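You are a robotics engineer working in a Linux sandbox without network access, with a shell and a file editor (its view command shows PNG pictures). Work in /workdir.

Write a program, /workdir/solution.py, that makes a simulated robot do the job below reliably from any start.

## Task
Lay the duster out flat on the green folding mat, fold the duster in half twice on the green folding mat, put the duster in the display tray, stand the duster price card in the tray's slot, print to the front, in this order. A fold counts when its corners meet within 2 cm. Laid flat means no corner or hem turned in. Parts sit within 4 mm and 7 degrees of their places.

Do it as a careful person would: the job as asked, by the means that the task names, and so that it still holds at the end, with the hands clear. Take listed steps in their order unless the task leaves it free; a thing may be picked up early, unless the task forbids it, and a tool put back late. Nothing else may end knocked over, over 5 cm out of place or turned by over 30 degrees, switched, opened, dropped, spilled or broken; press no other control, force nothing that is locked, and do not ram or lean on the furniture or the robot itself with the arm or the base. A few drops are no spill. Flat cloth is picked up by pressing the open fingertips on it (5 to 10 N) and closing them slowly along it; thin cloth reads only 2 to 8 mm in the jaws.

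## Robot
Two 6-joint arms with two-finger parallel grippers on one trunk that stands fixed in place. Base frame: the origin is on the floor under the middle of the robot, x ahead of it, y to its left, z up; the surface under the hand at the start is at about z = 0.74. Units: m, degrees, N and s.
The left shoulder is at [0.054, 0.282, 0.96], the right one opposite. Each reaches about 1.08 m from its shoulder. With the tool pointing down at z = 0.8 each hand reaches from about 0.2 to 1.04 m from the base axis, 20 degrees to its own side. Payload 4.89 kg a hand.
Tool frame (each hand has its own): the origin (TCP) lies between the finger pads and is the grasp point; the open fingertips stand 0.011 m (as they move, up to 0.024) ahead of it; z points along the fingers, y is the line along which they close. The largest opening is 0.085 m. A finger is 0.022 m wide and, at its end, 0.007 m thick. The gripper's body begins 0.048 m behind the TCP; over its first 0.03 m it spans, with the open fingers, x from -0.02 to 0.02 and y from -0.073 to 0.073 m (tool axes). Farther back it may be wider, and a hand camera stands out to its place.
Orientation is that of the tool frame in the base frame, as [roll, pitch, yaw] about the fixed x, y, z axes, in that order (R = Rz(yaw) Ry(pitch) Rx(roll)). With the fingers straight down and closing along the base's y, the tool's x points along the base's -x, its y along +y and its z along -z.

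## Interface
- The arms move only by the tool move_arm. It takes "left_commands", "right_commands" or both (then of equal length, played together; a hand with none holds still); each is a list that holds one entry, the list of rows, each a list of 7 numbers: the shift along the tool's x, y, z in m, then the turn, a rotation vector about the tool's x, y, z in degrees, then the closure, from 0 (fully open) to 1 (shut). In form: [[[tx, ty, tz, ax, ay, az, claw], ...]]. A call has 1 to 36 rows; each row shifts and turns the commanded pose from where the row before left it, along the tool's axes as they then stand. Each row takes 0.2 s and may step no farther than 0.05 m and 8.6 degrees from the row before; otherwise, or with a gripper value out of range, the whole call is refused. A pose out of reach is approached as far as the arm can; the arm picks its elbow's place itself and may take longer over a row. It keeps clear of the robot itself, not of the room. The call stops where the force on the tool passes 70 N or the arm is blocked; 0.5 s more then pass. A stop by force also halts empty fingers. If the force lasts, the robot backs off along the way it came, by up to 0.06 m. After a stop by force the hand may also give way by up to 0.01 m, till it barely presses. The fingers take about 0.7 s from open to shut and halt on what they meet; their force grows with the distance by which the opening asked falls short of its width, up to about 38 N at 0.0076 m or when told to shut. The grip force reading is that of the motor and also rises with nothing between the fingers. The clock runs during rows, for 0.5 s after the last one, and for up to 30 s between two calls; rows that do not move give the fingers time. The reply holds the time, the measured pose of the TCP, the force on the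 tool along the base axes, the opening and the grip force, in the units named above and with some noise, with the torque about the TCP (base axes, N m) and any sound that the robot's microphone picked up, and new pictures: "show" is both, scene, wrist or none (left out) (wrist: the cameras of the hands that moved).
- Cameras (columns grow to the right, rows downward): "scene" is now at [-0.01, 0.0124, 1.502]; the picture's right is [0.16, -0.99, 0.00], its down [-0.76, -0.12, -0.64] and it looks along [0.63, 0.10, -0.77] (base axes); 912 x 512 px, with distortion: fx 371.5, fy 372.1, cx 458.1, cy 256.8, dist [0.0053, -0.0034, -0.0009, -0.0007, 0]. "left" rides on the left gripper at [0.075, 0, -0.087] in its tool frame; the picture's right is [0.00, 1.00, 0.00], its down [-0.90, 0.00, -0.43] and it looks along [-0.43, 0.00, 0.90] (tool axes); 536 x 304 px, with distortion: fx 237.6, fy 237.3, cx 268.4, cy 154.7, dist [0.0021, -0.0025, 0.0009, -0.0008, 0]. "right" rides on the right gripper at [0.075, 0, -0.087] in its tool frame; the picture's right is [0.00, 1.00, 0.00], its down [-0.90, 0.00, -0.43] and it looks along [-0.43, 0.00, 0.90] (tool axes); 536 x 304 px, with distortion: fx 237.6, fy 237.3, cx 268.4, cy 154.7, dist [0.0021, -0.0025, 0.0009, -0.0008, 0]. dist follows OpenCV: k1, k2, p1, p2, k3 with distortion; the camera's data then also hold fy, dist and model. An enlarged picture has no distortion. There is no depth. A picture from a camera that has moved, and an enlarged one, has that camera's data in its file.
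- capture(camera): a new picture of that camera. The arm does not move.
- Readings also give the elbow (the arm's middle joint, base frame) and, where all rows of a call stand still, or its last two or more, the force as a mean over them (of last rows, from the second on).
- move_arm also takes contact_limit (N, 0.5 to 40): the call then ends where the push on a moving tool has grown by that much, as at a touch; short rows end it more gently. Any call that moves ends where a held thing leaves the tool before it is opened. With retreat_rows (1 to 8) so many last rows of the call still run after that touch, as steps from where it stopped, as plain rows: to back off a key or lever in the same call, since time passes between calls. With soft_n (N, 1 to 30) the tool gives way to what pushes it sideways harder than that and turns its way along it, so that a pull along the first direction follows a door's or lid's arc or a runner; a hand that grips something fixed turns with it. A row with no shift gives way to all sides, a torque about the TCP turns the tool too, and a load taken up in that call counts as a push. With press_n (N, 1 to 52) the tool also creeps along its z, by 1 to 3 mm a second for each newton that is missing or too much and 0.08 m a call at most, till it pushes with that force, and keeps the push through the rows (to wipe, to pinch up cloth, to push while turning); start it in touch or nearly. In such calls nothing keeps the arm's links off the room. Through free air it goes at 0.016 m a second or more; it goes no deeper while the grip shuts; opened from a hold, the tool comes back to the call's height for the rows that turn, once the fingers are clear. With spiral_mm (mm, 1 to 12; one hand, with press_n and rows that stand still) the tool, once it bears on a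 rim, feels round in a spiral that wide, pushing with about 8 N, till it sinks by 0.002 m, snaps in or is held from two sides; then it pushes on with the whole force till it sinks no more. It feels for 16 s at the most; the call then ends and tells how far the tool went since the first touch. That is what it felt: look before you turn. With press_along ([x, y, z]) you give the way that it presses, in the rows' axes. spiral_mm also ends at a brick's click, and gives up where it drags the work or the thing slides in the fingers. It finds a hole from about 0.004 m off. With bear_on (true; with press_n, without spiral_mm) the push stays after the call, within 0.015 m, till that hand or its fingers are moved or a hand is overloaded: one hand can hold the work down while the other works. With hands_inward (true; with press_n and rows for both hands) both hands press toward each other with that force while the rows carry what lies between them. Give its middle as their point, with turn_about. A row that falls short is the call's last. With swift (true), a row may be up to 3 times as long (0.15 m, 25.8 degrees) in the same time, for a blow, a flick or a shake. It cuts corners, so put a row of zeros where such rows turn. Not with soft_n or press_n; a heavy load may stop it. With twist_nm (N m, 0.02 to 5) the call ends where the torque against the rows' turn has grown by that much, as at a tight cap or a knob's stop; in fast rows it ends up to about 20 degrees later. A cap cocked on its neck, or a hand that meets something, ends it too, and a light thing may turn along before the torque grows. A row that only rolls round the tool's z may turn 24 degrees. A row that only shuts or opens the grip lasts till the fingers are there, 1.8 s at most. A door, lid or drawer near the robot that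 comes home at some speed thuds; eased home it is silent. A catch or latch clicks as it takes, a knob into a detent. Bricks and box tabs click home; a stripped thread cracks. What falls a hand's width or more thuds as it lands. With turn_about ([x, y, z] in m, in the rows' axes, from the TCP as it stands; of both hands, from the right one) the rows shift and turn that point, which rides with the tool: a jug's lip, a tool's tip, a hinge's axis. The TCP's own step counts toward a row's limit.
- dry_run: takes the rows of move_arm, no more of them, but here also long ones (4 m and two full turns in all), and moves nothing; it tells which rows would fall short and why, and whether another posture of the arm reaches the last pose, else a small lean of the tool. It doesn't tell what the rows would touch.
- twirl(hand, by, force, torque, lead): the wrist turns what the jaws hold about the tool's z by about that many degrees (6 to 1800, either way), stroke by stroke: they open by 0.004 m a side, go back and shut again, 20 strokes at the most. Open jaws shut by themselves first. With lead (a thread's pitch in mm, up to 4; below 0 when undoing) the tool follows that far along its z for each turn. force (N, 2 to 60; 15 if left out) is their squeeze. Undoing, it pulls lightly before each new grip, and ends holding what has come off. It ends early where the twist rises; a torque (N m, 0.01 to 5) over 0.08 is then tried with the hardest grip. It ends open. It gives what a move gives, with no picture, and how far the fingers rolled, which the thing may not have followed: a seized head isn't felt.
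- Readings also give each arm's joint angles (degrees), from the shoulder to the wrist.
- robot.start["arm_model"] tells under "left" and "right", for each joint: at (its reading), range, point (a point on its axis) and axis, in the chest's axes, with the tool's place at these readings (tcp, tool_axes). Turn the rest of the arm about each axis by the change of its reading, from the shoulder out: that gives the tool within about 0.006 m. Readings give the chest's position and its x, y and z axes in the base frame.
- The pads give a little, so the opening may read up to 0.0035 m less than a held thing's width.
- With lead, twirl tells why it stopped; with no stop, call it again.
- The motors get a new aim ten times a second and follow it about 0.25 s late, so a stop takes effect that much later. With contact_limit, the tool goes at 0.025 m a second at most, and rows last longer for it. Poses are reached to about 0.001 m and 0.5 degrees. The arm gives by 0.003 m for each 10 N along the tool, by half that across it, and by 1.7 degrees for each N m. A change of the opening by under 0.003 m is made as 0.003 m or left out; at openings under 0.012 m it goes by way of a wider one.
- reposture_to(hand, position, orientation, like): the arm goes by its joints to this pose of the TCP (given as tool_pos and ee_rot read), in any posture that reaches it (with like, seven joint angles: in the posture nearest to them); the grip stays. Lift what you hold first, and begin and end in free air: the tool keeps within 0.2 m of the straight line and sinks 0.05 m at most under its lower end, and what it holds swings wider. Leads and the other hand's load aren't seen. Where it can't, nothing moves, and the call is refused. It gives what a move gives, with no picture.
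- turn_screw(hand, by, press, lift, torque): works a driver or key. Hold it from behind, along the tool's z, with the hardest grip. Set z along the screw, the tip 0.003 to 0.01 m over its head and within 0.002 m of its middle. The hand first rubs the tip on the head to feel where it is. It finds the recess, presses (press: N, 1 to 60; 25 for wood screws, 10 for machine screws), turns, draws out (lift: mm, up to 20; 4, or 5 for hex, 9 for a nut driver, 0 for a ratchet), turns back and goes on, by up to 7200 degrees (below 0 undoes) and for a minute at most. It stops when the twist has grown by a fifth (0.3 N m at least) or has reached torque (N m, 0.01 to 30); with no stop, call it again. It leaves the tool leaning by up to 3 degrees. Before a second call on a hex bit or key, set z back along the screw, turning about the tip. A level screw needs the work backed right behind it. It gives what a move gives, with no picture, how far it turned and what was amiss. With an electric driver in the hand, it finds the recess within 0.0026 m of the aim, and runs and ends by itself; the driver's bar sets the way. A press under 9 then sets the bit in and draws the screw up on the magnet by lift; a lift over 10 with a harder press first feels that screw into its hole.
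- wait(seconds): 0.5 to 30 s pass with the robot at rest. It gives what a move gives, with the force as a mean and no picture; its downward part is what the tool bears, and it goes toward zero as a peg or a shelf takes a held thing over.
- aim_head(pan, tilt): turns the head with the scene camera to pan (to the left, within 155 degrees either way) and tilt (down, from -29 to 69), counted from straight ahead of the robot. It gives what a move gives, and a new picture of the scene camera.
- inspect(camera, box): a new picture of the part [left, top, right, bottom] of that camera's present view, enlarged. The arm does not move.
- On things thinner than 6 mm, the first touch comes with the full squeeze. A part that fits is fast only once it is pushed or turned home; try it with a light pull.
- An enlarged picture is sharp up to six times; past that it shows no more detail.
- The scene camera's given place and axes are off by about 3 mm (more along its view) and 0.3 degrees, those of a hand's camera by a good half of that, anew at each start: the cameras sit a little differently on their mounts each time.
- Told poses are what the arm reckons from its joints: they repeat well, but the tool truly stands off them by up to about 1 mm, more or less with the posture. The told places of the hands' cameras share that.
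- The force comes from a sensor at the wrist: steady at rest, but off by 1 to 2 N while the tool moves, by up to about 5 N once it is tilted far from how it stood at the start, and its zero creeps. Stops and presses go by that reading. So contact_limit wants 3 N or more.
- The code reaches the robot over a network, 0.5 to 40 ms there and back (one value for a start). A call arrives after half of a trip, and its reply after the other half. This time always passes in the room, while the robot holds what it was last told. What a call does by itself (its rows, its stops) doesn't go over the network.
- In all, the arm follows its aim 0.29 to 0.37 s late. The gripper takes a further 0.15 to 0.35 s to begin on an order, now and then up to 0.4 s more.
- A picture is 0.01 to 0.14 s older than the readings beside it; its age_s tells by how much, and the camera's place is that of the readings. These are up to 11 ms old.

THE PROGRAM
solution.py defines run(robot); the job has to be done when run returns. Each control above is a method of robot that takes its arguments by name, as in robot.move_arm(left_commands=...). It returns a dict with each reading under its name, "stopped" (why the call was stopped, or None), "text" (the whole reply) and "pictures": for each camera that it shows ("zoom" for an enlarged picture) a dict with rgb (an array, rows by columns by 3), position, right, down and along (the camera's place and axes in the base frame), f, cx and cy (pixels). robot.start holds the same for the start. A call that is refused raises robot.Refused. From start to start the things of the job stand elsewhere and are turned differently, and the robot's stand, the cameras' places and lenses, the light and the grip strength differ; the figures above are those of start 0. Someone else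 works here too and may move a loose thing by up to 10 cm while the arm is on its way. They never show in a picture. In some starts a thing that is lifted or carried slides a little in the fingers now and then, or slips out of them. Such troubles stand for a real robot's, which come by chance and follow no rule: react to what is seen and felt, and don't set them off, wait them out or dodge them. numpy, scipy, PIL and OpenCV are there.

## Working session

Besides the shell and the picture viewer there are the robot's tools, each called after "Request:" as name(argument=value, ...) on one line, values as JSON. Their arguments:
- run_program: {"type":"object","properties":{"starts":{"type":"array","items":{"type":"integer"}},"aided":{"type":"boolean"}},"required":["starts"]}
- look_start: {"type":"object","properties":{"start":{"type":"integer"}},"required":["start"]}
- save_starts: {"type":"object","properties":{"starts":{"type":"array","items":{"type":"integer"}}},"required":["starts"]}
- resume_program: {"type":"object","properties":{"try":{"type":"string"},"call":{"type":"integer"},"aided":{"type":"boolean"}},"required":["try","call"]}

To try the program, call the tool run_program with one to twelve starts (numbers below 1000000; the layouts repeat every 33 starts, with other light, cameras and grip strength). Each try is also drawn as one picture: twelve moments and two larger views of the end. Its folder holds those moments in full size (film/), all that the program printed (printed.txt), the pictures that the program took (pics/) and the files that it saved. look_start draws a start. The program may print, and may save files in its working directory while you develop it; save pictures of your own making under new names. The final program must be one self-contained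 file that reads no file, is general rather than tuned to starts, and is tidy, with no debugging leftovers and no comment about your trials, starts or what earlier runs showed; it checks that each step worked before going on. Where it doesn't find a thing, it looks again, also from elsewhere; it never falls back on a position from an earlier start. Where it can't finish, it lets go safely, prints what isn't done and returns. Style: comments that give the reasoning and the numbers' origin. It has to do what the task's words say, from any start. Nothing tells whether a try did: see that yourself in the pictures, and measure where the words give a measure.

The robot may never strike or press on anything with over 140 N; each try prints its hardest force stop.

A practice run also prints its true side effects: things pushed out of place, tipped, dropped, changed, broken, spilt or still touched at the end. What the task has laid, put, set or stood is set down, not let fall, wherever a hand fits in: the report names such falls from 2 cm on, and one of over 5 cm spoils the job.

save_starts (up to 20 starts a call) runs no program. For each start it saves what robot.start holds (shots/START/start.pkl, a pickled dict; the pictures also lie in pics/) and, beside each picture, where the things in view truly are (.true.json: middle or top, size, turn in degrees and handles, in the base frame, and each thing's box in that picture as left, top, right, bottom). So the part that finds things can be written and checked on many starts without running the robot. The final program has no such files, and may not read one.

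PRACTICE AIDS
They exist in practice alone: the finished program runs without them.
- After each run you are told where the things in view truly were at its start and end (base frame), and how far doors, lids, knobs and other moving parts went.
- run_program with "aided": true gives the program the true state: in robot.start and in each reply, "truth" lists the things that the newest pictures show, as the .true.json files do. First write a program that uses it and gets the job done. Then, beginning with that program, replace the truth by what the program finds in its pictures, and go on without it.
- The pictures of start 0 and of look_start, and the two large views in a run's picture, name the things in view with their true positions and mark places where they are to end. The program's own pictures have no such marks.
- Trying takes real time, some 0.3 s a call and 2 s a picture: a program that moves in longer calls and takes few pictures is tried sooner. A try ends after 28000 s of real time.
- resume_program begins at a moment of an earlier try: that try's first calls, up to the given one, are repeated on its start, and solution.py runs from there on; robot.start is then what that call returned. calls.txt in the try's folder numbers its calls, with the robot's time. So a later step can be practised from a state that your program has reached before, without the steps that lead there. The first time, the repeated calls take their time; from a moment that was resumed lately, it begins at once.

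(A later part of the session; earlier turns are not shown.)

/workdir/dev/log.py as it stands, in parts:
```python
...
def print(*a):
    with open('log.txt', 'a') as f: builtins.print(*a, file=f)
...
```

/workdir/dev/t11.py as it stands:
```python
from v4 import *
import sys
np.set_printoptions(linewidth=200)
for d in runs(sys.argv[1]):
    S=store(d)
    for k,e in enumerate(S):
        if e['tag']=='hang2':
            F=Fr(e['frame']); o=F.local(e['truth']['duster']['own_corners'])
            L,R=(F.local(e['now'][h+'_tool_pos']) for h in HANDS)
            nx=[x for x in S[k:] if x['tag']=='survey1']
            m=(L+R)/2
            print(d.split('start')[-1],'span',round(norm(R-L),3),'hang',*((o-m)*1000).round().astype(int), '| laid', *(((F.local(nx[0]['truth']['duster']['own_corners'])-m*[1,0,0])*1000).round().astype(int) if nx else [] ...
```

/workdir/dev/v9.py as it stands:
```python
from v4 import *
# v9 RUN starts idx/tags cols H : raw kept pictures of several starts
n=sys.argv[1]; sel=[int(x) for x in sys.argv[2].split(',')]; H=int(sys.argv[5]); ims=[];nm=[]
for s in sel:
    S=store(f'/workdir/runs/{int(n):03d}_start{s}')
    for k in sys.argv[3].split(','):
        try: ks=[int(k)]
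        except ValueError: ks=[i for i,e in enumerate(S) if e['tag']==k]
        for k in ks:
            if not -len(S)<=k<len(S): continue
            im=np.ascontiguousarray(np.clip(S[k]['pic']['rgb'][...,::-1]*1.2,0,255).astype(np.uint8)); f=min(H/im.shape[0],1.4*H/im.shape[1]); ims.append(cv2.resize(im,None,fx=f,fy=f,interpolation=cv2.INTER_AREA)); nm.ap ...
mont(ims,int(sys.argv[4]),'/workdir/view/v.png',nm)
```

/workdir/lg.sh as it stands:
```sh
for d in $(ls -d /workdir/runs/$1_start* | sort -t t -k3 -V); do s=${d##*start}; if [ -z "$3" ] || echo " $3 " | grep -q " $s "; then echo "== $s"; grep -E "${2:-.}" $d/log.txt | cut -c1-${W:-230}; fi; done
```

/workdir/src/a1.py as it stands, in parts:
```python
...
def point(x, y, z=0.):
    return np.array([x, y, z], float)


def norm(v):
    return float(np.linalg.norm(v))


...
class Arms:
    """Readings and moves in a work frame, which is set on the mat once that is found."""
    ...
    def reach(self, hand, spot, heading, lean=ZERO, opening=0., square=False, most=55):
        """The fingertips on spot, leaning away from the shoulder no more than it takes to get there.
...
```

Request:
run_program(starts=[0,264,297,26,330,33,66,99,132,165,198,231], aided=true)

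```text
start 0: the program ran to its end; ended at 261 s after 112 calls; force stops 0; side effects: none; picture: runs/046_start0/film.png
truly, at the start (base frame, m): duster middle [0.859, 0.192, 0.759], its own corners [[0.842, 0.275, 0.743], [0.771, 0.186, 0.743], [0.803, 0.039, 0.743], [0.993, 0.248, 0.743]], 41% lying open; green folding mat top [0.776, 0.206, 0.742], turned -135.0 degrees; tray top [0.497, 0.005, 0.744], turned -135.0 degrees; duster price card middle [0.64, -0.088, 0.782], turned -139.0 degrees; card stand middle [0.641, -0.089, 0.752], turned -139.0 degrees; display tray middle [0.502, 0.001, 0.765], turned -135.0 degrees
truly, at the end (base frame, m): duster middle [0.486, 0.016, 0.748], its own corners [[0.593, 0.012, 0.75], [0.593, 0.008, 0.751], [0.591, 0.027, 0.753], [0.582, 0.018, 0.746]], 27% lying open; green folding mat top [0.776, 0.206, 0.742], turned -135.0 degrees; tray top [0.497, 0.005, 0.744], turned -135.0 degrees; duster price card middle [0.64, -0.088, 0.782], turned -139.0 degrees; display tray middle [0.501, 0.001, 0.765], turned -135.0 degrees; card stand middle [0.641, -0.089, 0.752], turned -139.0 degrees

start 264: the program ran to its end; ended at 280 s after 121 calls; force stops 0; side effects: none; picture: runs/046_start264/film.png
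truly, at the start (base frame, m): duster middle [0.859, 0.192, 0.759], its own corners [[0.842, 0.275, 0.743], [0.771, 0.186, 0.743], [0.803, 0.039, 0.743], [0.993, 0.248, 0.743]], 41% lying open; green folding mat top [0.776, 0.206, 0.742], turned -135.0 degrees; tray top [0.497, 0.005, 0.744], turned -135.0 degrees; duster price card middle [0.64, -0.088, 0.782], turned -139.0 degrees; card stand middle [0.641, -0.089, 0.752], turned -139.0 degrees; display tray middle [0.502, 0.001, 0.765], turned -135.0 degrees
truly, at the end (base frame, m): duster middle [0.792, 0.149, 0.748], its own corners [[0.645, 0.131, 0.749], [0.747, 0.344, 0.749], [0.963, 0.218, 0.752], [0.786, 0.05, 0.753]], 59% lying open; green folding mat top [0.776, 0.206, 0.742], turned -135.0 degrees; tray top [0.497, 0.005, 0.744], turned -135.0 degrees; duster price card middle [0.64, -0.088, 0.782], turned -139.0 degrees; card stand middle [0.641, -0.089, 0.752], turned -139.0 degrees; price ticket middle [0.981, 0.447, 0.808], turned -135.0 degrees; display tray middle [0.502, 0.001, 0.765], turned -135.0 degrees; counter rack middle [1.172, 0.56, 0.79], turned -135.0 degrees

start 297: the program ran to its end; ended at 207 s after 91 calls; force stops 0; side effects: none; picture: runs/046_start297/film.png
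truly, at the start (base frame, m): duster middle [0.859, 0.192, 0.759], its own corners [[0.842, 0.275, 0.743], [0.771, 0.186, 0.743], [0.803, 0.039, 0.743], [0.993, 0.248, 0.743]], 41% lying open; green folding mat top [0.776, 0.206, 0.742], turned -135.0 degrees; tray top [0.497, 0.005, 0.744], turned -135.0 degrees; duster price card middle [0.64, -0.088, 0.782], turned -139.0 degrees; card stand middle [0.641, -0.089, 0.752], turned -139.0 degrees; display tray middle [0.502, 0.001, 0.765], turned -135.0 degrees
truly, at the end (base frame, m): duster middle [0.672, 0.142, 0.761], its own corners [[0.748, 0.122, 0.761], [0.76, 0.082, 0.743], [0.78, 0.122, 0.747], [0.716, 0.235, 0.753]], 26% lying open; green folding mat top [0.776, 0.206, 0.742], turned -135.0 degrees; tray top [0.497, 0.005, 0.744], turned -135.0 degrees; duster price card middle [0.64, -0.088, 0.782], turned -139.0 degrees; display tray middle [0.502, 0.001, 0.765], turned -135.0 degrees

start 26: the program ran to its end; ended at 195 s after 89 calls; force stops 0; side effects: none; picture: runs/046_start26/film.png
truly, at the start (base frame, m): duster middle [0.755, 0.239, 0.761], its own corners [[0.753, 0.333, 0.743], [0.669, 0.209, 0.743], [0.69, 0.142, 0.743], [0.894, 0.255, 0.743]], 37% lying open; green folding mat top [0.741, 0.313, 0.742], turned -135.0 degrees; tray top [0.462, 0.111, 0.744], turned -135.0 degrees; duster price card middle [0.616, -0.026, 0.782], turned -139.0 degrees; card stand middle [0.616, -0.026, 0.752], turned -139.0 degrees; display tray middle [0.466, 0.107, 0.765], turned -135.0 degrees; travel bottle middle [0.858, 0.599, 0.793], turned -163.0 degrees; travel bottle middle [0.9, 0.663, 0.793], turned -150.0 degrees; price ticket middle [0.946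, 0.553, 0.808], turned -135.0 degrees
truly, at the end (base frame, m): duster middle [0.649, 0.275, 0.746], its own corners [[0.756, 0.272, 0.744], [0.76, 0.27, 0.746], [0.752, 0.296, 0.743], [0.739, 0.283, 0.743]], 28% lying open; green folding mat top [0.741, 0.313, 0.742], turned -135.0 degrees; tray top [0.462, 0.111, 0.744], turned -135.0 degrees; duster price card middle [0.616, -0.026, 0.782], turned -139.0 degrees; display tray middle [0.466, 0.107, 0.765], turned -135.0 degrees

start 330: the program ran to its end; ended at 291 s after 109 calls; force stops 0; side effects: none; picture: runs/046_start330/film.png
truly, at the start (base frame, m): duster middle [0.859, 0.192, 0.759], its own corners [[0.842, 0.275, 0.743], [0.771, 0.186, 0.743], [0.803, 0.039, 0.743], [0.993, 0.248, 0.743]], 41% lying open; green folding mat top [0.776, 0.206, 0.742], turned -135.0 degrees; tray top [0.497, 0.005, 0.744], turned -135.0 degrees; duster price card middle [0.64, -0.088, 0.782], turned -139.0 degrees; card stand middle [0.641, -0.089, 0.752], turned -139.0 degrees; display tray middle [0.502, 0.001, 0.765], turned -135.0 degrees
truly, at the end (base frame, m): duster middle [0.69, 0.15, 0.743], its own corners [[0.848, 0.092, 0.748], [0.63, 0.317, 0.745], [0.633, 0.312, 0.743], [0.856, 0.089, 0.743]], 53% lying open; green folding mat top [0.776, 0.206, 0.742], turned -135.0 degrees; tray top [0.497, 0.005, 0.744], turned -135.0 degrees; duster price card middle [0.64, -0.088, 0.782], turned -139.0 degrees; card stand middle [0.641, -0.089, 0.752], turned -139.0 degrees; display tray middle [0.502, 0.001, 0.765], turned -135.0 degrees

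start 33: the program ran to its end; ended at 376 s after 148 calls; force stops 0; side effects: none; picture: runs/046_start33/film.png
truly, at the start (base frame, m): duster middle [0.859, 0.192, 0.759], its own corners [[0.842, 0.275, 0.743], [0.771, 0.186, 0.743], [0.803, 0.039, 0.743], [0.993, 0.248, 0.743]], 41% lying open; green folding mat top [0.776, 0.206, 0.742], turned -135.0 degrees; tray top [0.497, 0.005, 0.744], turned -135.0 degrees; duster price card middle [0.64, -0.088, 0.782], turned -139.0 degrees; card stand middle [0.641, -0.089, 0.752], turned -139.0 degrees; travel bottle middle [0.893, 0.493, 0.793], turned -163.0 degrees; display tray middle [0.502, 0.001, 0.765], turned -135.0 degrees; price ticket middle [0.981, 0.447, 0.808], turned -135.0 degrees; travel bottle middle [0.936, 0.556, 0.793], turned -150.0 degrees
truly, at the end (base frame, m): duster middle [0.706, 0.278, 0.737], its own corners [[0.73, 0.468, 0.682], [0.517, 0.253, 0.688], [0.703, 0.057, 0.745], [0.919, 0.287, 0.743]], 85% lying open; green folding mat top [0.776, 0.206, 0.742], turned -135.0 degrees; tray top [0.497, 0.005, 0.744], turned -135.0 degrees; duster price card middle [0.64, -0.088, 0.782], turned -139.0 degrees; travel bottle middle [0.893, 0.493, 0.793], turned -163.0 degrees; price ticket middle [0.981, 0.447, 0.808], turned -135.0 degrees; display tray middle [0.502, 0.001, 0.765], turned -135.0 degrees; travel bottle middle [0.999, 0.599, 0.793], turned -95.0 degrees; price ticket middle [1.042, 0.508, 0.808], turned -135.0 degrees; price ticket middle [1.103, 0.569, 0.809], turned -135.0 degrees; card stand middle [0.641, -0.089, 0.752], turned -139.0 degrees

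start 66: the program ran to its end; ended at 255 s after 112 calls; force stops 0; side effects: none; picture: runs/046_start66/film.png
truly, at the start (base frame, m): duster middle [0.859, 0.192, 0.759], its own corners [[0.842, 0.275, 0.743], [0.771, 0.186, 0.743], [0.803, 0.039, 0.743], [0.993, 0.248, 0.743]], 41% lying open; green folding mat top [0.776, 0.206, 0.742], turned -135.0 degrees; tray top [0.497, 0.005, 0.744], turned -135.0 degrees; duster price card middle [0.64, -0.088, 0.782], turned -139.0 degrees; card stand middle [0.641, -0.089, 0.752], turned -139.0 degrees; display tray middle [0.502, 0.001, 0.765], turned -135.0 degrees; travel bottle middle [0.893, 0.493, 0.793], turned -163.0 degrees; price ticket middle [0.981, 0.447, 0.808], turned -135.0 degrees
truly, at the end (base frame, m): duster middle [0.691, 0.153, 0.744], its own corners [[0.853, 0.093, 0.75], [0.632, 0.319, 0.749], [0.632, 0.315, 0.748], [0.853, 0.093, 0.748]], 53% lying open; green folding mat top [0.776, 0.206, 0.742], turned -135.0 degrees; tray top [0.497, 0.005, 0.744], turned -135.0 degrees; duster price card middle [0.64, -0.088, 0.782], turned -139.0 degrees; card stand middle [0.641, -0.089, 0.752], turned -139.0 degrees; display tray middle [0.502, 0.001, 0.765], turned -135.0 degrees

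start 99: the program ran to its end; ended at 257 s after 119 calls; force stops 0; side effects: none; picture: runs/046_start99/film.png
truly, at the start (base frame, m): duster middle [0.859, 0.192, 0.759], its own corners [[0.842, 0.275, 0.743], [0.771, 0.186, 0.743], [0.803, 0.039, 0.743], [0.993, 0.248, 0.743]], 41% lying open; green folding mat top [0.776, 0.206, 0.742], turned -135.0 degrees; tray top [0.497, 0.005, 0.744], turned -135.0 degrees; duster price card middle [0.64, -0.088, 0.782], turned -139.0 degrees; card stand middle [0.641, -0.089, 0.752], turned -139.0 degrees; display tray middle [0.502, 0.001, 0.765], turned -135.0 degrees
truly, at the end (base frame, m): duster middle [0.705, 0.275, 0.737], its own corners [[0.515, 0.254, 0.685], [0.698, 0.097, 0.743], [0.921, 0.277, 0.748], [0.737, 0.449, 0.688]], 85% lying open; green folding mat top [0.776, 0.206, 0.742], turned -135.0 degrees; tray top [0.497, 0.005, 0.744], turned -135.0 degrees; duster price card middle [0.64, -0.088, 0.782], turned -139.0 degrees; price ticket middle [0.981, 0.447, 0.808], turned -135.0 degrees; display tray middle [0.502, 0.001, 0.765], turned -135.0 degrees; travel bottle middle [0.999, 0.599, 0.793], turned -95.0 degrees; price ticket middle [1.042, 0.508, 0.808], turned -135.0 degrees; price ticket middle [1.103, 0.569, 0.809], turned -135.0 degrees; card stand middle [0.641, -0.089, 0.752], turned -139.0 degrees

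start 132: the program ran to its end; ended at 251 s after 115 calls; force stops 0; side effects: none; picture: runs/046_start132/film.png
truly, at the start (base frame, m): duster middle [0.859, 0.192, 0.759], its own corners [[0.842, 0.275, 0.743], [0.771, 0.186, 0.743], [0.803, 0.039, 0.743], [0.993, 0.248, 0.743]], 41% lying open; green folding mat top [0.776, 0.206, 0.742], turned -135.0 degrees; tray top [0.497, 0.005, 0.744], turned -135.0 degrees; duster price card middle [0.64, -0.088, 0.782], turned -139.0 degrees; card stand middle [0.641, -0.089, 0.752], turned -139.0 degrees; display tray middle [0.502, 0.001, 0.765], turned -135.0 degrees
truly, at the end (base frame, m): duster middle [0.691, 0.148, 0.743], its own corners [[0.852, 0.09, 0.749], [0.63, 0.314, 0.75], [0.631, 0.309, 0.748], [0.851, 0.089, 0.747]], 52% lying open; green folding mat top [0.776, 0.206, 0.742], turned -135.0 degrees; tray top [0.497, 0.005, 0.744], turned -135.0 degrees; duster price card middle [0.64, -0.088, 0.782], turned -139.0 degrees; card stand middle [0.641, -0.089, 0.752], turned -139.0 degrees; display tray middle [0.502, 0.001, 0.765], turned -135.0 degrees

start 165: the program ran to its end; ended at 264 s after 121 calls; force stops 0; side effects: none; picture: runs/046_start165/film.png
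truly, at the start (base frame, m): duster middle [0.859, 0.192, 0.759], its own corners [[0.842, 0.275, 0.743], [0.771, 0.186, 0.743], [0.803, 0.039, 0.743], [0.993, 0.248, 0.743]], 41% lying open; green folding mat top [0.776, 0.206, 0.742], turned -135.0 degrees; tray top [0.497, 0.005, 0.744], turned -135.0 degrees; duster price card middle [0.64, -0.088, 0.782], turned -139.0 degrees; card stand middle [0.641, -0.089, 0.752], turned -139.0 degrees; display tray middle [0.502, 0.001, 0.765], turned -135.0 degrees; travel bottle middle [0.893, 0.493, 0.793], turned -163.0 degrees; price ticket middle [0.981, 0.447, 0.808], turned -135.0 degrees; travel bottle middle [0.936, 0.556, 0.793], turned -150.0 degrees
truly, at the end (base frame, m): duster middle [0.683, 0.299, 0.725], its own corners [[0.517, 0.25, 0.639], [0.662, 0.092, 0.743], [0.893, 0.31, 0.744], [0.736, 0.459, 0.645]], 71% lying open; green folding mat top [0.776, 0.206, 0.742], turned -135.0 degrees; tray top [0.497, 0.005, 0.744], turned -135.0 degrees; duster price card middle [0.64, -0.088, 0.782], turned -139.0 degrees; price ticket middle [0.981, 0.447, 0.808], turned -135.0 degrees; display tray middle [0.502, 0.001, 0.765], turned -135.0 degrees; travel bottle middle [0.999, 0.599, 0.793], turned -95.0 degrees; price ticket middle [1.042, 0.508, 0.808], turned -135.0 degrees; price ticket middle [1.103, 0.569, 0.809], turned -135.0 degrees; card stand middle [0.641, -0.089, 0.752], turned -139.0 degrees

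start 198: the program ran to its end; ended at 261 s after 120 calls; force stops 0; side effects: none; picture: runs/046_start198/film.png
truly, at the start (base frame, m): duster middle [0.859, 0.192, 0.759], its own corners [[0.842, 0.275, 0.743], [0.771, 0.186, 0.743], [0.803, 0.039, 0.743], [0.993, 0.248, 0.743]], 41% lying open; green folding mat top [0.776, 0.206, 0.742], turned -135.0 degrees; tray top [0.497, 0.005, 0.744], turned -135.0 degrees; duster price card middle [0.64, -0.088, 0.782], turned -139.0 degrees; card stand middle [0.641, -0.089, 0.752], turned -139.0 degrees; display tray middle [0.502, 0.001, 0.765], turned -135.0 degrees; travel bottle middle [0.893, 0.493, 0.793], turned -163.0 degrees; price ticket middle [0.981, 0.447, 0.808], turned -135.0 degrees; travel bottle middle [0.936, 0.556, 0.793], turned -150.0 degrees
truly, at the end (base frame, m): duster middle [0.821, 0.155, 0.75], its own corners [[0.693, 0.262, 0.743], [0.919, 0.243, 0.747], [0.768, 0.249, 0.745], [0.748, -0.012, 0.754]], 48% lying open; green folding mat top [0.776, 0.206, 0.742], turned -135.0 degrees; tray top [0.497, 0.005, 0.744], turned -135.0 degrees; duster price card middle [0.64, -0.088, 0.782], turned -139.0 degrees; display tray middle [0.502, 0.001, 0.765], turned -135.0 degrees; card stand middle [0.641, -0.089, 0.752], turned -139.0 degrees

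start 231: the program ran to its end; ended at 190 s after 95 calls; force stops 0; side effects: none; picture: runs/046_start231/film.png
truly, at the start (base frame, m): duster middle [0.859, 0.192, 0.759], its own corners [[0.842, 0.275, 0.743], [0.771, 0.186, 0.743], [0.803, 0.039, 0.743], [0.993, 0.248, 0.743]], 41% lying open; green folding mat top [0.776, 0.206, 0.742], turned -135.0 degrees; tray top [0.497, 0.005, 0.744], turned -135.0 degrees; duster price card middle [0.64, -0.088, 0.782], turned -139.0 degrees; travel bottle middle [0.893, 0.493, 0.793], turned -163.0 degrees; card stand middle [0.641, -0.089, 0.752], turned -139.0 degrees; price ticket middle [0.981, 0.447, 0.808], turned -135.0 degrees; travel bottle middle [0.936, 0.556, 0.793], turned -150.0 degrees; display tray middle [0.502, 0.001, 0.765], turned -135.0 degrees; price ticket middle [1.042, 0.508, 0.808], turned -135.0 degrees; travel bottle middle [0.999, 0.599, 0.793], turned -95.0 degrees
truly, at the end (base frame, m): duster middle [0.672, 0.18, 0.757], its own corners [[0.749, 0.2, 0.745], [0.748, 0.15, 0.745], [0.76, 0.166, 0.757], [0.676, 0.192, 0.743]], 23% lying open; green folding mat top [0.776, 0.206, 0.742], turned -135.0 degrees; tray top [0.497, 0.005, 0.744], turned -135.0 degrees; duster price card middle [0.639, -0.089, 0.782], turned -139.0 degrees; display tray middle [0.502, 0.001, 0.765], turned -135.0 degrees
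```

```bash
cd /workdir; python3 dev/sm.py 46; cd dev; python3 t11.py 46; sh ../lg.sh 046 'squeeze|STEP|MOVE|MISS|REACH' | grep -A4 -E "STEP 1|==" | grep -vE "STEP|--" | tr '\n' ' ' | sed 's/==/\n==/g; s/squeeze//g; s/  */ /g' | cut -c1-300;  python3 v9.py 46 0,297,26,231 ridge,taken,lift2,hang2 5 280
```

```text
0: variant0.040.0250 0:N/0.38 UP 1:N/0.87 OFF0 2:N/0.78 PULL 3:0/0.99 STEP0 4:1/0.5[3,5] STEP1 5:2/0.25<28> STEP2 TRAY:2/0.26<19> END t 260.8 real 997

26: variant0.040.0450 0:N/0.35 UP 1:N/0.79 OFF0 2:N/0.78 PULL 3:0/0.98 STEP0 4:1/0.5[4,5] STEP1 5:N/0.27<27> END t 195.1 real 744

33: variant0.10.0450 0:N/0.39 UP 1:N/0.92 OFF0 2:N/0.82 PULL 3:N/0.99 OFF1 !the duster slipped from the fingers! 4:N/0.31 UP 5:N/0.53 UP 6:N/0.37 UP 7:N/0.83 OFF0 !the duster is not folded in the tray! END t 376.5 real 1297

66: variant0.040.0251 0:N/0.38 UP 1:N/0.92 OFF0 2:N/0.76 PULL 3:N/0.97 OFF1 4:N/0.77 PULL 5:N/0.99 OFF1 6:N/0.74 PULL 7:0/0.98 STEP0 !the duster is not folded in the tray! END t 255.0 real 931

99: variant0.070.0251 0:N/0.38 UP 1:N/0.87 OFF0 2:N/0.79 PULL 3:N/0.99 OFF1 4:N/0.83 PULL 5:N/0.99 OFF1 6:N/0.76 PULL 7:N/0.96 OFF1 !the duster is not folded in the tray! END t 256.9 real 834

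132: variant0.10.0251 0:N/0.39 UP 1:N/0.88 OFF0 2:N/0.77 PULL 3:N/0.93 OFF1 4:N/0.8 PULL 5:N/0.99 OFF1 6:N/0.74 PULL 7:0/0.98 STEP0 !the duster is not folded in the tray! END t 250.5 real 830

165: variant0.040.0451 0:N/0.38 UP 1:N/0.9 OFF0 2:N/0.78 PULL 3:N/0.99 OFF1 4:N/0.72 PULL 5:N/0.9 OFF1 6:N/0.75 PULL 7:N/0.92 OFF1 !the duster is not folded in the tray! END t 263.9 real 878

198: variant0.070.0451 0:N/0.38 UP 1:N/0.91 OFF0 2:N/0.81 PULL 3:N/0.98 OFF1 4:N/0.79 PULL 5:N/0.98 OFF1 !the duster slipped from the fingers! 6:N/0.41 UP 7:N/0.48 UP !a hand did not get down to the duster! !the duster is not folded in the tray! END t 261.1 real 874

231: variant0.10.0451 0:N/0.39 UP 1:N/0.89 OFF0 2:N/0.79 PULL 3:0/1.0 STEP0 4:1/0.5[2,10] STEP1 5:N/0.22[50,23,89,73] END t 189.4 real 762

264: variant0.070.0250 0:N/0.39 UP 1:N/0.89 OFF0 2:N/0.76 PULL 3:N/0.92 OFF1 4:N/0.74 PULL 5:N/0.93 OFF1 !the duster slipped from the fingers! 6:N/0.41 UP 7:N/0.51 UP !the duster is not folded in the tray! END t 279.6 real 1013

297: variant0.10.0250 0:N/0.38 UP 1:N/0.83 OFF0 2:N/0.76 PULL 3:0/0.98 STEP0 4:1/0.5[4,7] STEP1 5:N/0.26[45,45,130,118] END t 206.6 real 750

330: variant0.070.0450 0:N/0.39 UP 1:N/0.92 OFF0 2:N/0.74 PULL 3:N/0.93 OFF1 4:N/0.75 PULL 5:N/0.91 OFF1 6:N/0.74 PULL 7:0/1.0 STEP0 !the duster is not folded in the tray! END t 290.7 real 973

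0 span 0.147 hang [ -77   14 -165] [ -73   24 -163] [ -74   26 -154] [ -72   -7 -151] | laid [-80  43   5] [-80  48   7] [-82  44  10] [-76  21   1]
26 span 0.123 hang [ -93  -15 -164] [ -93    7 -164] [-109    2 -137] [ -86  -31 -144] | laid [-95  43   2] [-96  47   4] [-109   23    1] [-91  23   1]
231 span 0.118 hang [ -85  -13 -140] [ -48    7 -145] [ -67   19 -134] [ -41  -33 -123] | laid [-90 -12   3] [-53  22   3] [-73  19  15] [-32 -58   1]
297 span 0.149 hang [ -14  -38 -198] [  -7   36 -192] [ -54   35 -162] [ -70   19 -108] | laid [-23  44  19] [-3 80  1] [-46  66   5] [-80 -59  11]

== 0 [0.002, 0.0028] [0.0025, 0.0017] [0.0025, 0.0025] [0.0028] [0.0067, 0.0028] [0.0048, 0.0045] 
== 26 [0.0024, 0.002] [0.0024, 0.0024] [0.0024, 0.0033] [0.0053] [0.0064, 0.0048] 
== 33 [0.0015, 0.0024] [0.002, 0.0015] [0.002, 0.0024] MOVE stopped in row 9 (left hand): the held thing left the tool; the commanded pose is now the 
== 66 [0.0015, 0.0027] [0.0015, 0.002] [0.0015, 0.0032] [0.0015, 0.0133] 
== 99 [0.0021, 0.0028] [0.0021, 0.0016] [0.0016, 0.0016] [0.0016, 0.0037] 
== 132 [0.0017, 0.0027] [0.0021, 0.0017] [0.0017, 0.0021] [0.0027, 0.0023] 
== 165 [0.002, 0.0023] [0.0032, 0.0016] [0.0007, 0.002] [0.002] 
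== 198 [0.0021, 0.0024] [0.0021, 0.0018] [0.0024, 0.0021] [0.0, 0.0024] 
== 231 [0.0025, 0.0028] [0.002, 0.002] [0.0025, 0.0025] [0.0031] [0.0053] [0.0053, 0.0031] 
== 264 [0.0016, 0.0029] [0.0, 0.0019] [0.0016] [0.0016, 0.0024] 
== 297 [0.0021, 0.0021] [0.0023, 0.0023] [0.0023, 0.0023] [0.0029] [0.0023, 0.0029] 
== 330 [0.002, 0.0024] [0.002, 0.0017] [0.0014, 0.0024] [0.0024, 0.002] 
```

View /workdir/view/v.png

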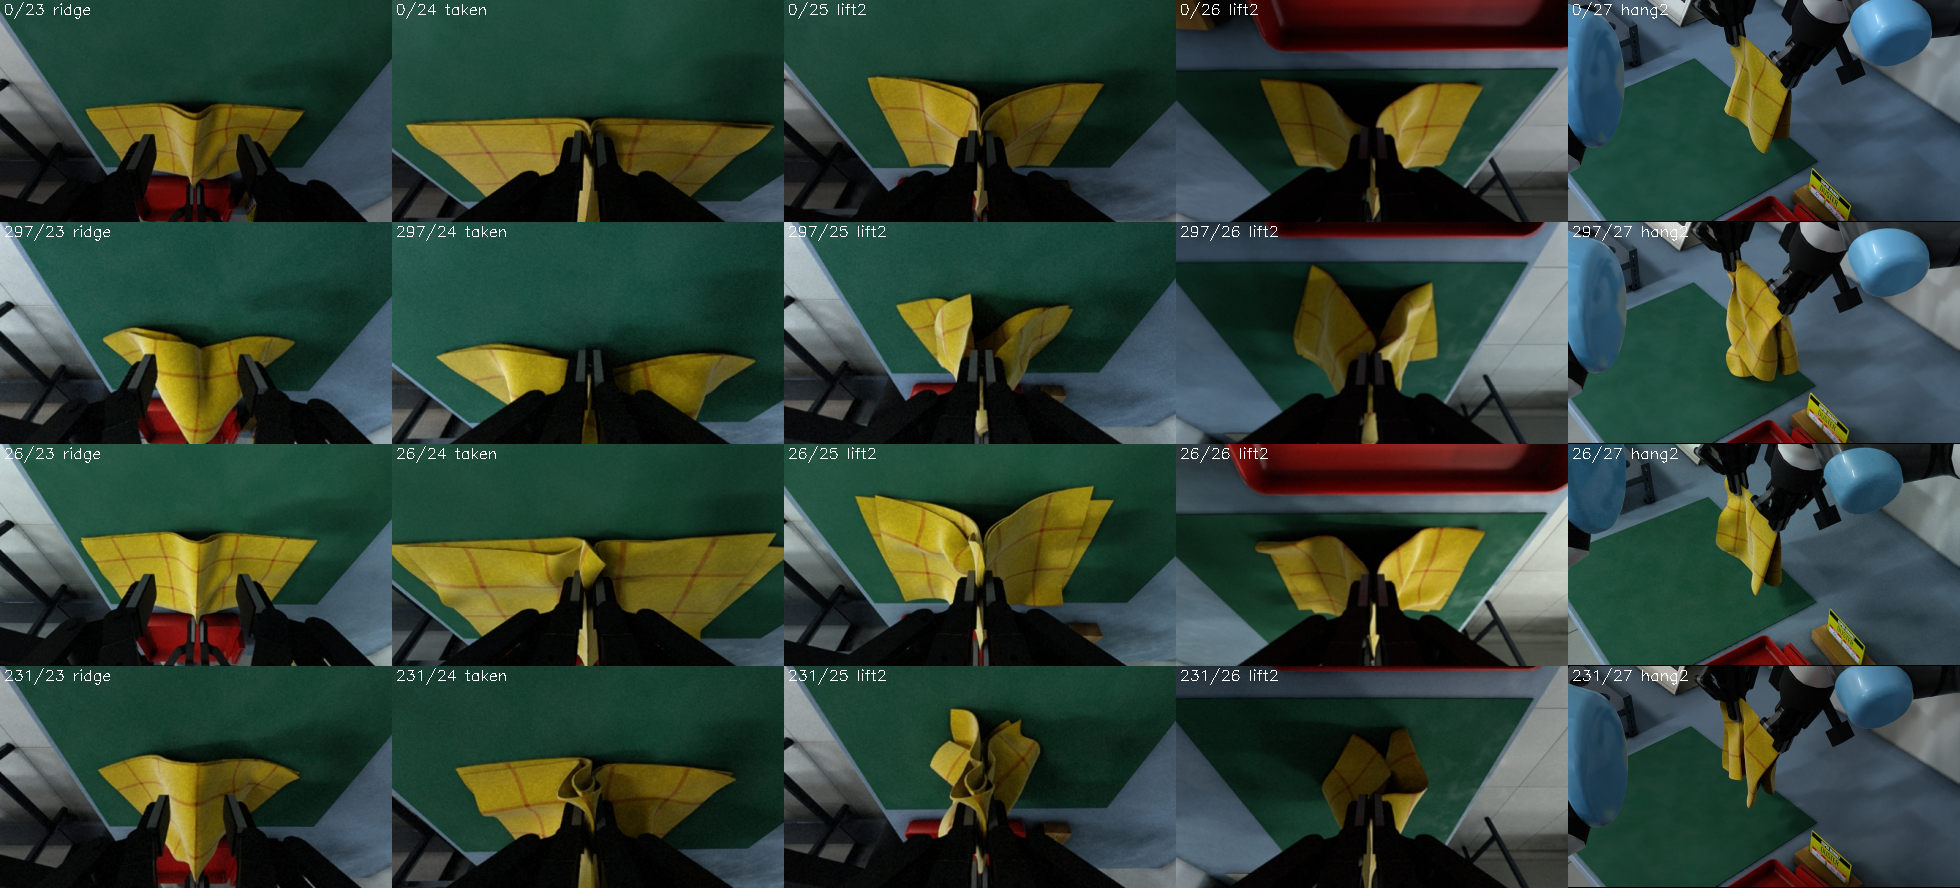

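```bash
cd /workdir/dev; python3 v4.py 46 1,2,3,4,5,6,7 7 33,66,99,132,165,198,264,330 0.0019
```

```text
(no output)
```

View /workdir/view/v.png

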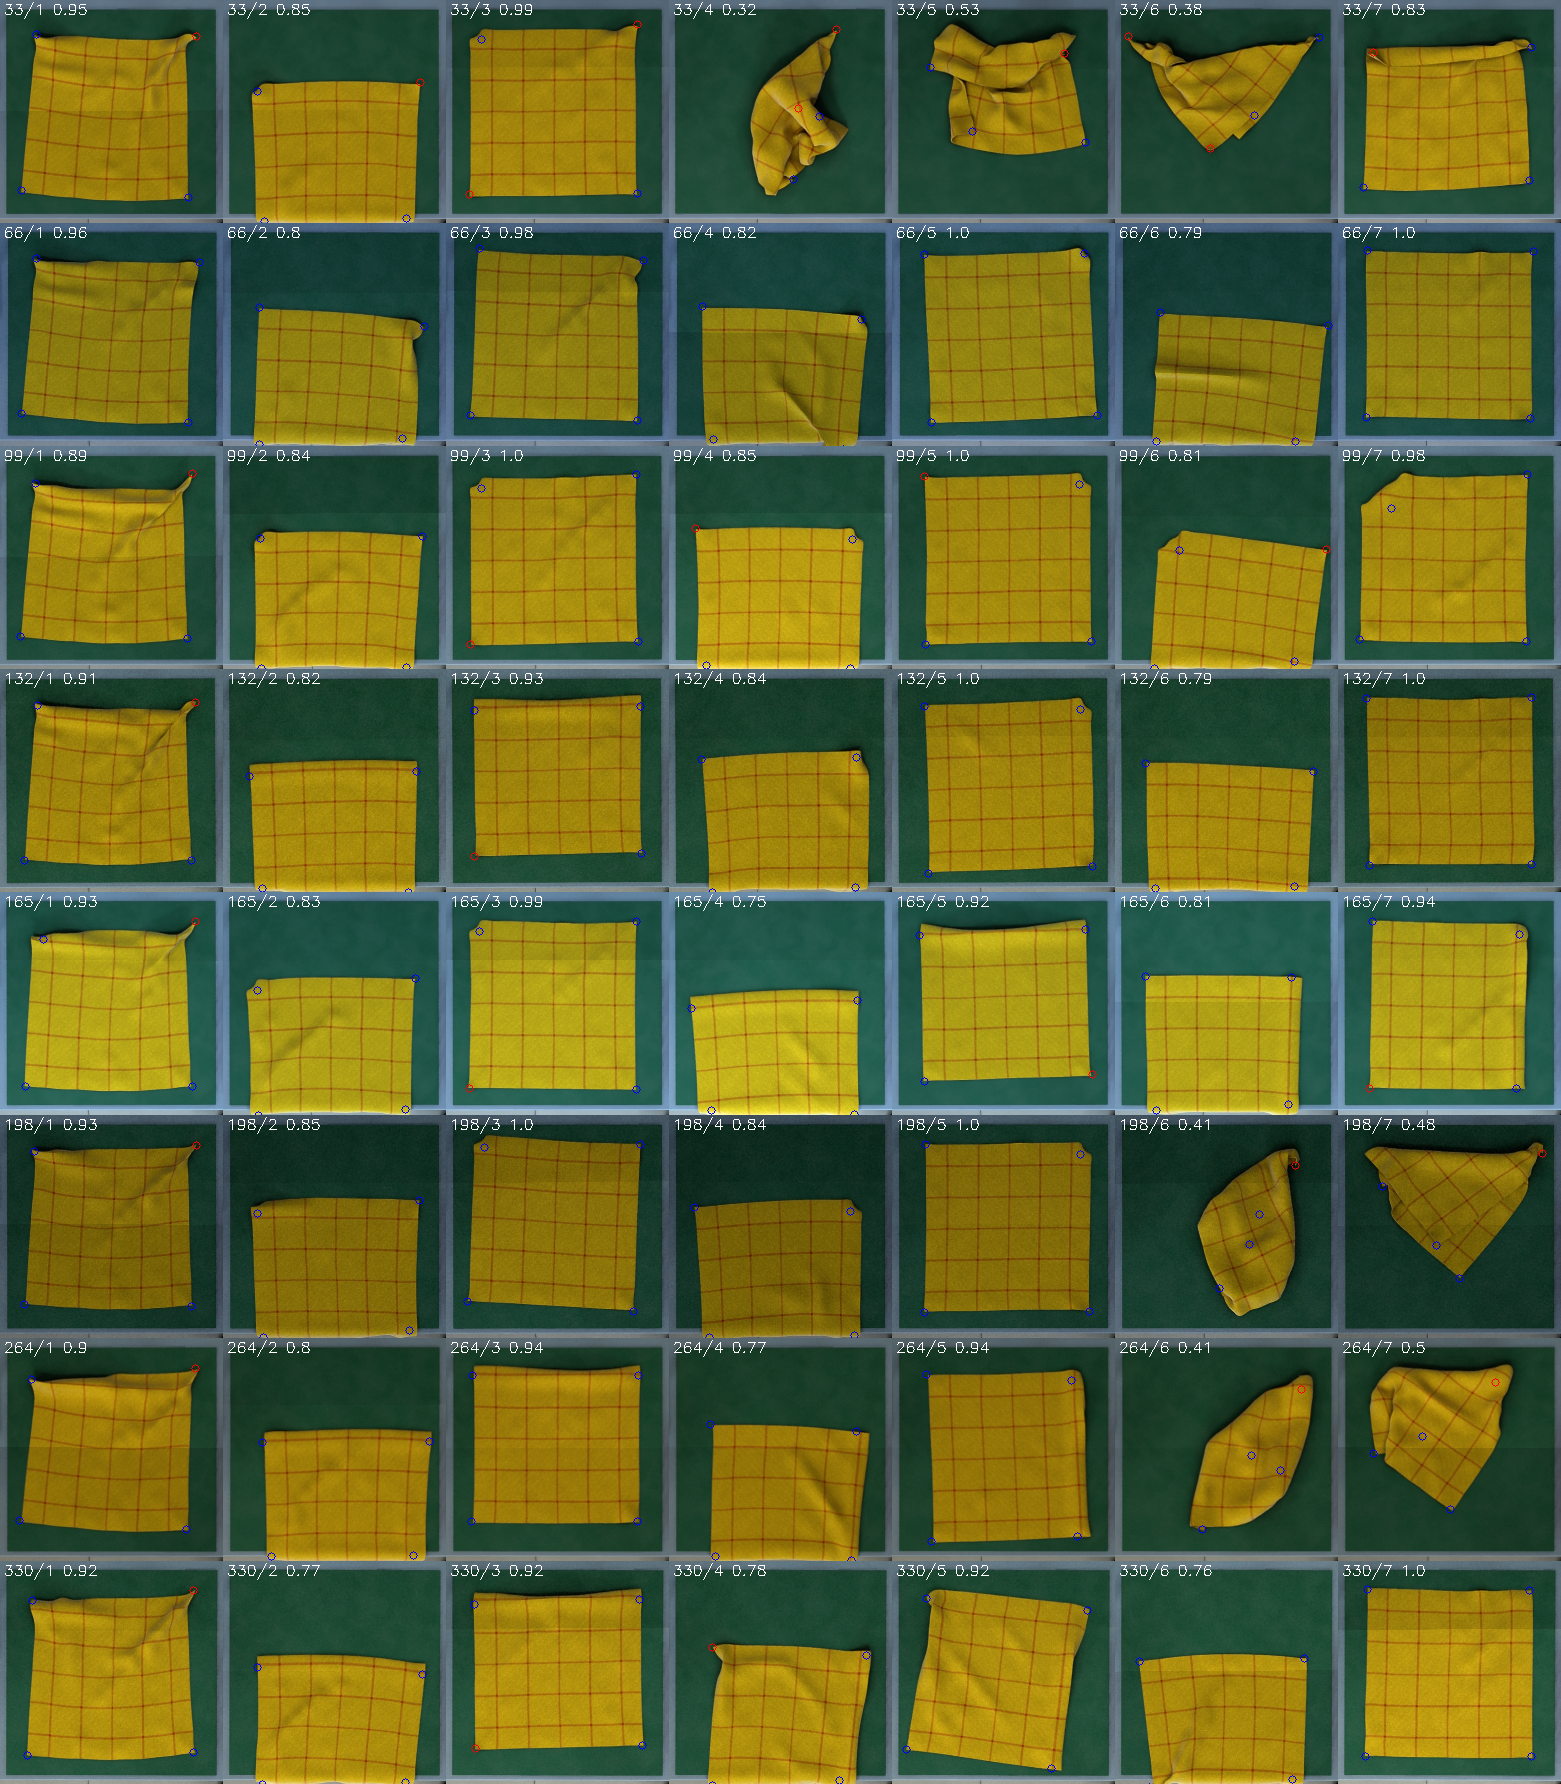

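```bash
cd /workdir; for r in 046_start33 046_start198 046_start264 045_start3 044_start10 044_start17; do echo == $r; grep -B7 -m1 "slipped" runs/$r/log.txt | grep -v "^SURVEY" | cut -c1-170; done; cd dev; cat > t14.py <<'E'
from v4 import *
globals().update(src('a1'))
class R: pass
for v in (0.11,0.13,0.15,0.17):
  for u in (0,0.03):
    o=[]
    for b in ((0.305,-0.557),(0.405,-0.707),(0.305,-0.707),(0.405,-0.557)):
        a=Arms.__new__(Arms); a.base=lambda h,b=b: point(*b,0.218)
        try: o.append(round(norm(a.reach('left',point(u-0.15,v,0.34),-45,most=80).lean)))
        except Setback: o.append(None)
    print(v,u,o)
E
python3 t14.py
```

```text
== 046_start33
OFF 1
 stance ('left', 136, array([0., 0.])) ('right', -132, array([0., 0.]))
  offset [2 1] 0.001
  offset [ 1 -5] 0.019
 squeeze [0.002, 0.0024]
  MOVE stopped in row 9 (left hand): the held thing left the tool; the commanded pose is now the 
Setback: the duster slipped from the fingers
== 046_start198
OFF 1
 stance ('left', 134, array([0., 0.])) ('right', -118, array([0., 0.]))
  offset [ 0 -1] 0.001
  offset [0 1] 0.001
 squeeze [0.0, 0.0024]
 squeeze [0.0018]
  MOVE stopped in row 11 (left hand): the held thing left the tool; the commanded pose is now the
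Setback: the duster slipped from the fingers
== 046_start264
OFF 1
 stance ('left', 140, array([0., 0.])) ('right', -129, array([0., 0.]))
  offset [0 2] 0.002
  offset [-8  2] 0.011
 squeeze [0.0016, 0.004]
  MOVE stopped in row 11 (left hand): the held thing left the tool; the commanded pose is now the
Setback: the duster slipped from the fingers
== 045_start3
OFF 0
 stance ('left', 36, array([0., 0.])) ('right', 136, array([0., 0.]))
  offset [1 0] 0.005
  offset [-1  1] 0.001
 squeeze [0.0031, 0.0008]
  MOVE stopped in row 3 (right hand): the held thing left the tool; the commanded pose is now the
 taut -0.7 0.269:-0.2 0.273:-0.2 0.277:-0.4 0.287:-0.1 0.291:-0.1 0.294:-0.1 0.299:-0.2 0.303:0.0 0.307:-0.0 0.312:0.2 0.315:0.0 0.319:-0.1 0.324:-0.2
Setback: the duster slipped from the fingers
== 044_start10
OFF 0
 stance ('left', 208, array([0., 0.])) ('right', 125, array([0., 0.]))
  offset [0 1] 0.001
  offset [3 0] 0.0
 squeeze [0.0023, 0.0012]
  MOVE stopped in row 12 (right hand): the held thing left the tool; the commanded pose is now th
Setback: the duster slipped from the fingers
== 044_start17
OFF 0
 stance ('left', 207, array([0., 0.])) ('right', 126, array([0., 0.]))
  offset [3 1] 0.001
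  offset [4 0] 0.001
 squeeze [0.0023, 0.0008]
  MOVE stopped in row 3 (right hand): the held thing left the tool; the commanded pose is now the
Setback: the duster slipped from the fingers
0.11 0 [2, 36, 24, 12]
0.11 0.03 [0, 32, 22, 9]
0.13 0 [4, 39, 28, 15]
0.13 0.03 [2, 36, 26, 10]
0.15 0 [8, 44, 32, 18]
0.15 0.03 [4, 40, 28, 14]
0.17 0 [10, 50, 36, 21]
0.17 0.03 [8, 45, 33, 16]
```

```bash
cd /workdir; python3 - <<'E'
import glob,re,collections
W=collections.defaultdict(list)
for f in sorted(glob.glob('runs/04[456]_start*/log.txt')):
    st=None
    for l in open(f):
        if l.startswith(('UP','OFF','STEP','PULL')): st=l.strip(); first=True
        if l.startswith(' squeeze') and st and first:
            w=eval(l[9:]); first=False
            if len(w)==2:
                for k in (0,1): W[st,k].append(round(w[k]*1e4))
for k in sorted(W): print(k,sorted(W[k]))
E
```

```text
('OFF 0', 0) [0, 15, 15, 15, 15, 17, 20, 20, 20, 20, 20, 20, 21, 21, 21, 21, 23, 23, 23, 23, 23, 23, 23, 23, 24, 24, 24, 24, 24, 24, 24, 25, 25, 25, 29, 31, 32, 32, 32]
('OFF 0', 1) [0, 0, 0, 8, 8, 12, 13, 15, 15, 15, 15, 15, 16, 16, 16, 16, 17, 17, 17, 17, 17, 17, 18, 19, 20, 20, 20, 20, 20, 20, 21, 21, 23, 23, 23, 23, 23, 24, 28]
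('OFF 1', 0) [0, 7, 11, 14, 15, 15, 15, 15, 16, 16, 16, 16, 16, 16, 16, 16, 17, 20, 20, 20, 20, 21, 24, 24, 27, 28, 29, 35]
('OFF 1', 1) [12, 15, 16, 16, 16, 20, 20, 20, 21, 21, 21, 23, 23, 23, 24, 24, 24, 24, 24, 24, 29, 29, 31, 32, 32, 37, 40, 133]
('STEP 0', 0) [23, 23, 23, 23, 23, 23, 23, 23, 24, 24, 24, 24, 24, 24, 24, 24, 24, 24, 24, 25, 25, 25, 25, 25, 27, 27, 29, 32, 32]
('STEP 0', 1) [23, 23, 23, 23, 23, 23, 23, 23, 23, 23, 24, 24, 24, 24, 24, 24, 24, 24, 24, 25, 25, 25, 25, 25, 27, 27, 28, 33, 33]
('STEP 1', 0) [28, 32, 33, 33, 37, 39, 39, 40, 40, 40, 41, 41, 43, 45, 48, 59, 64, 67, 77]
('STEP 1', 1) [0, 0, 20, 20, 20, 23, 23, 24, 24, 24, 28, 29, 29, 31, 31, 32, 36, 37, 97]
('STEP 2', 0) [45, 48, 48, 53, 53, 55, 59, 62, 64, 64, 64, 64, 65, 69, 156]
('STEP 2', 1) [31, 32, 32, 32, 33, 33, 39, 39, 40, 43, 43, 45, 45, 53, 120]
('UP', 0) [15, 15, 15, 15, 15, 16, 16, 16, 17, 17, 17, 20, 20, 20, 20, 20, 20, 20, 21, 21, 21, 21, 21, 23, 23, 23, 23, 23, 23, 24, 24, 24, 24, 25, 27, 28, 28, 28, 28, 28, 28, 29, 29, 29, 29, 32, 32, 33, 36, 36, 40, 44, 99, 129, 152]
('UP', 1) [20, 20, 20, 20, 20, 20, 20, 20, 20, 20, 20, 21, 23, 23, 23, 23, 23, 23, 23, 23, 24, 24, 24, 24, 24, 24, 24, 24, 24, 24, 24, 27, 27, 27, 28, 28, 28, 28, 28, 28, 28, 28, 29, 29, 29, 32, 32, 32, 32, 35, 36, 36, 37, 40, 136]
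```

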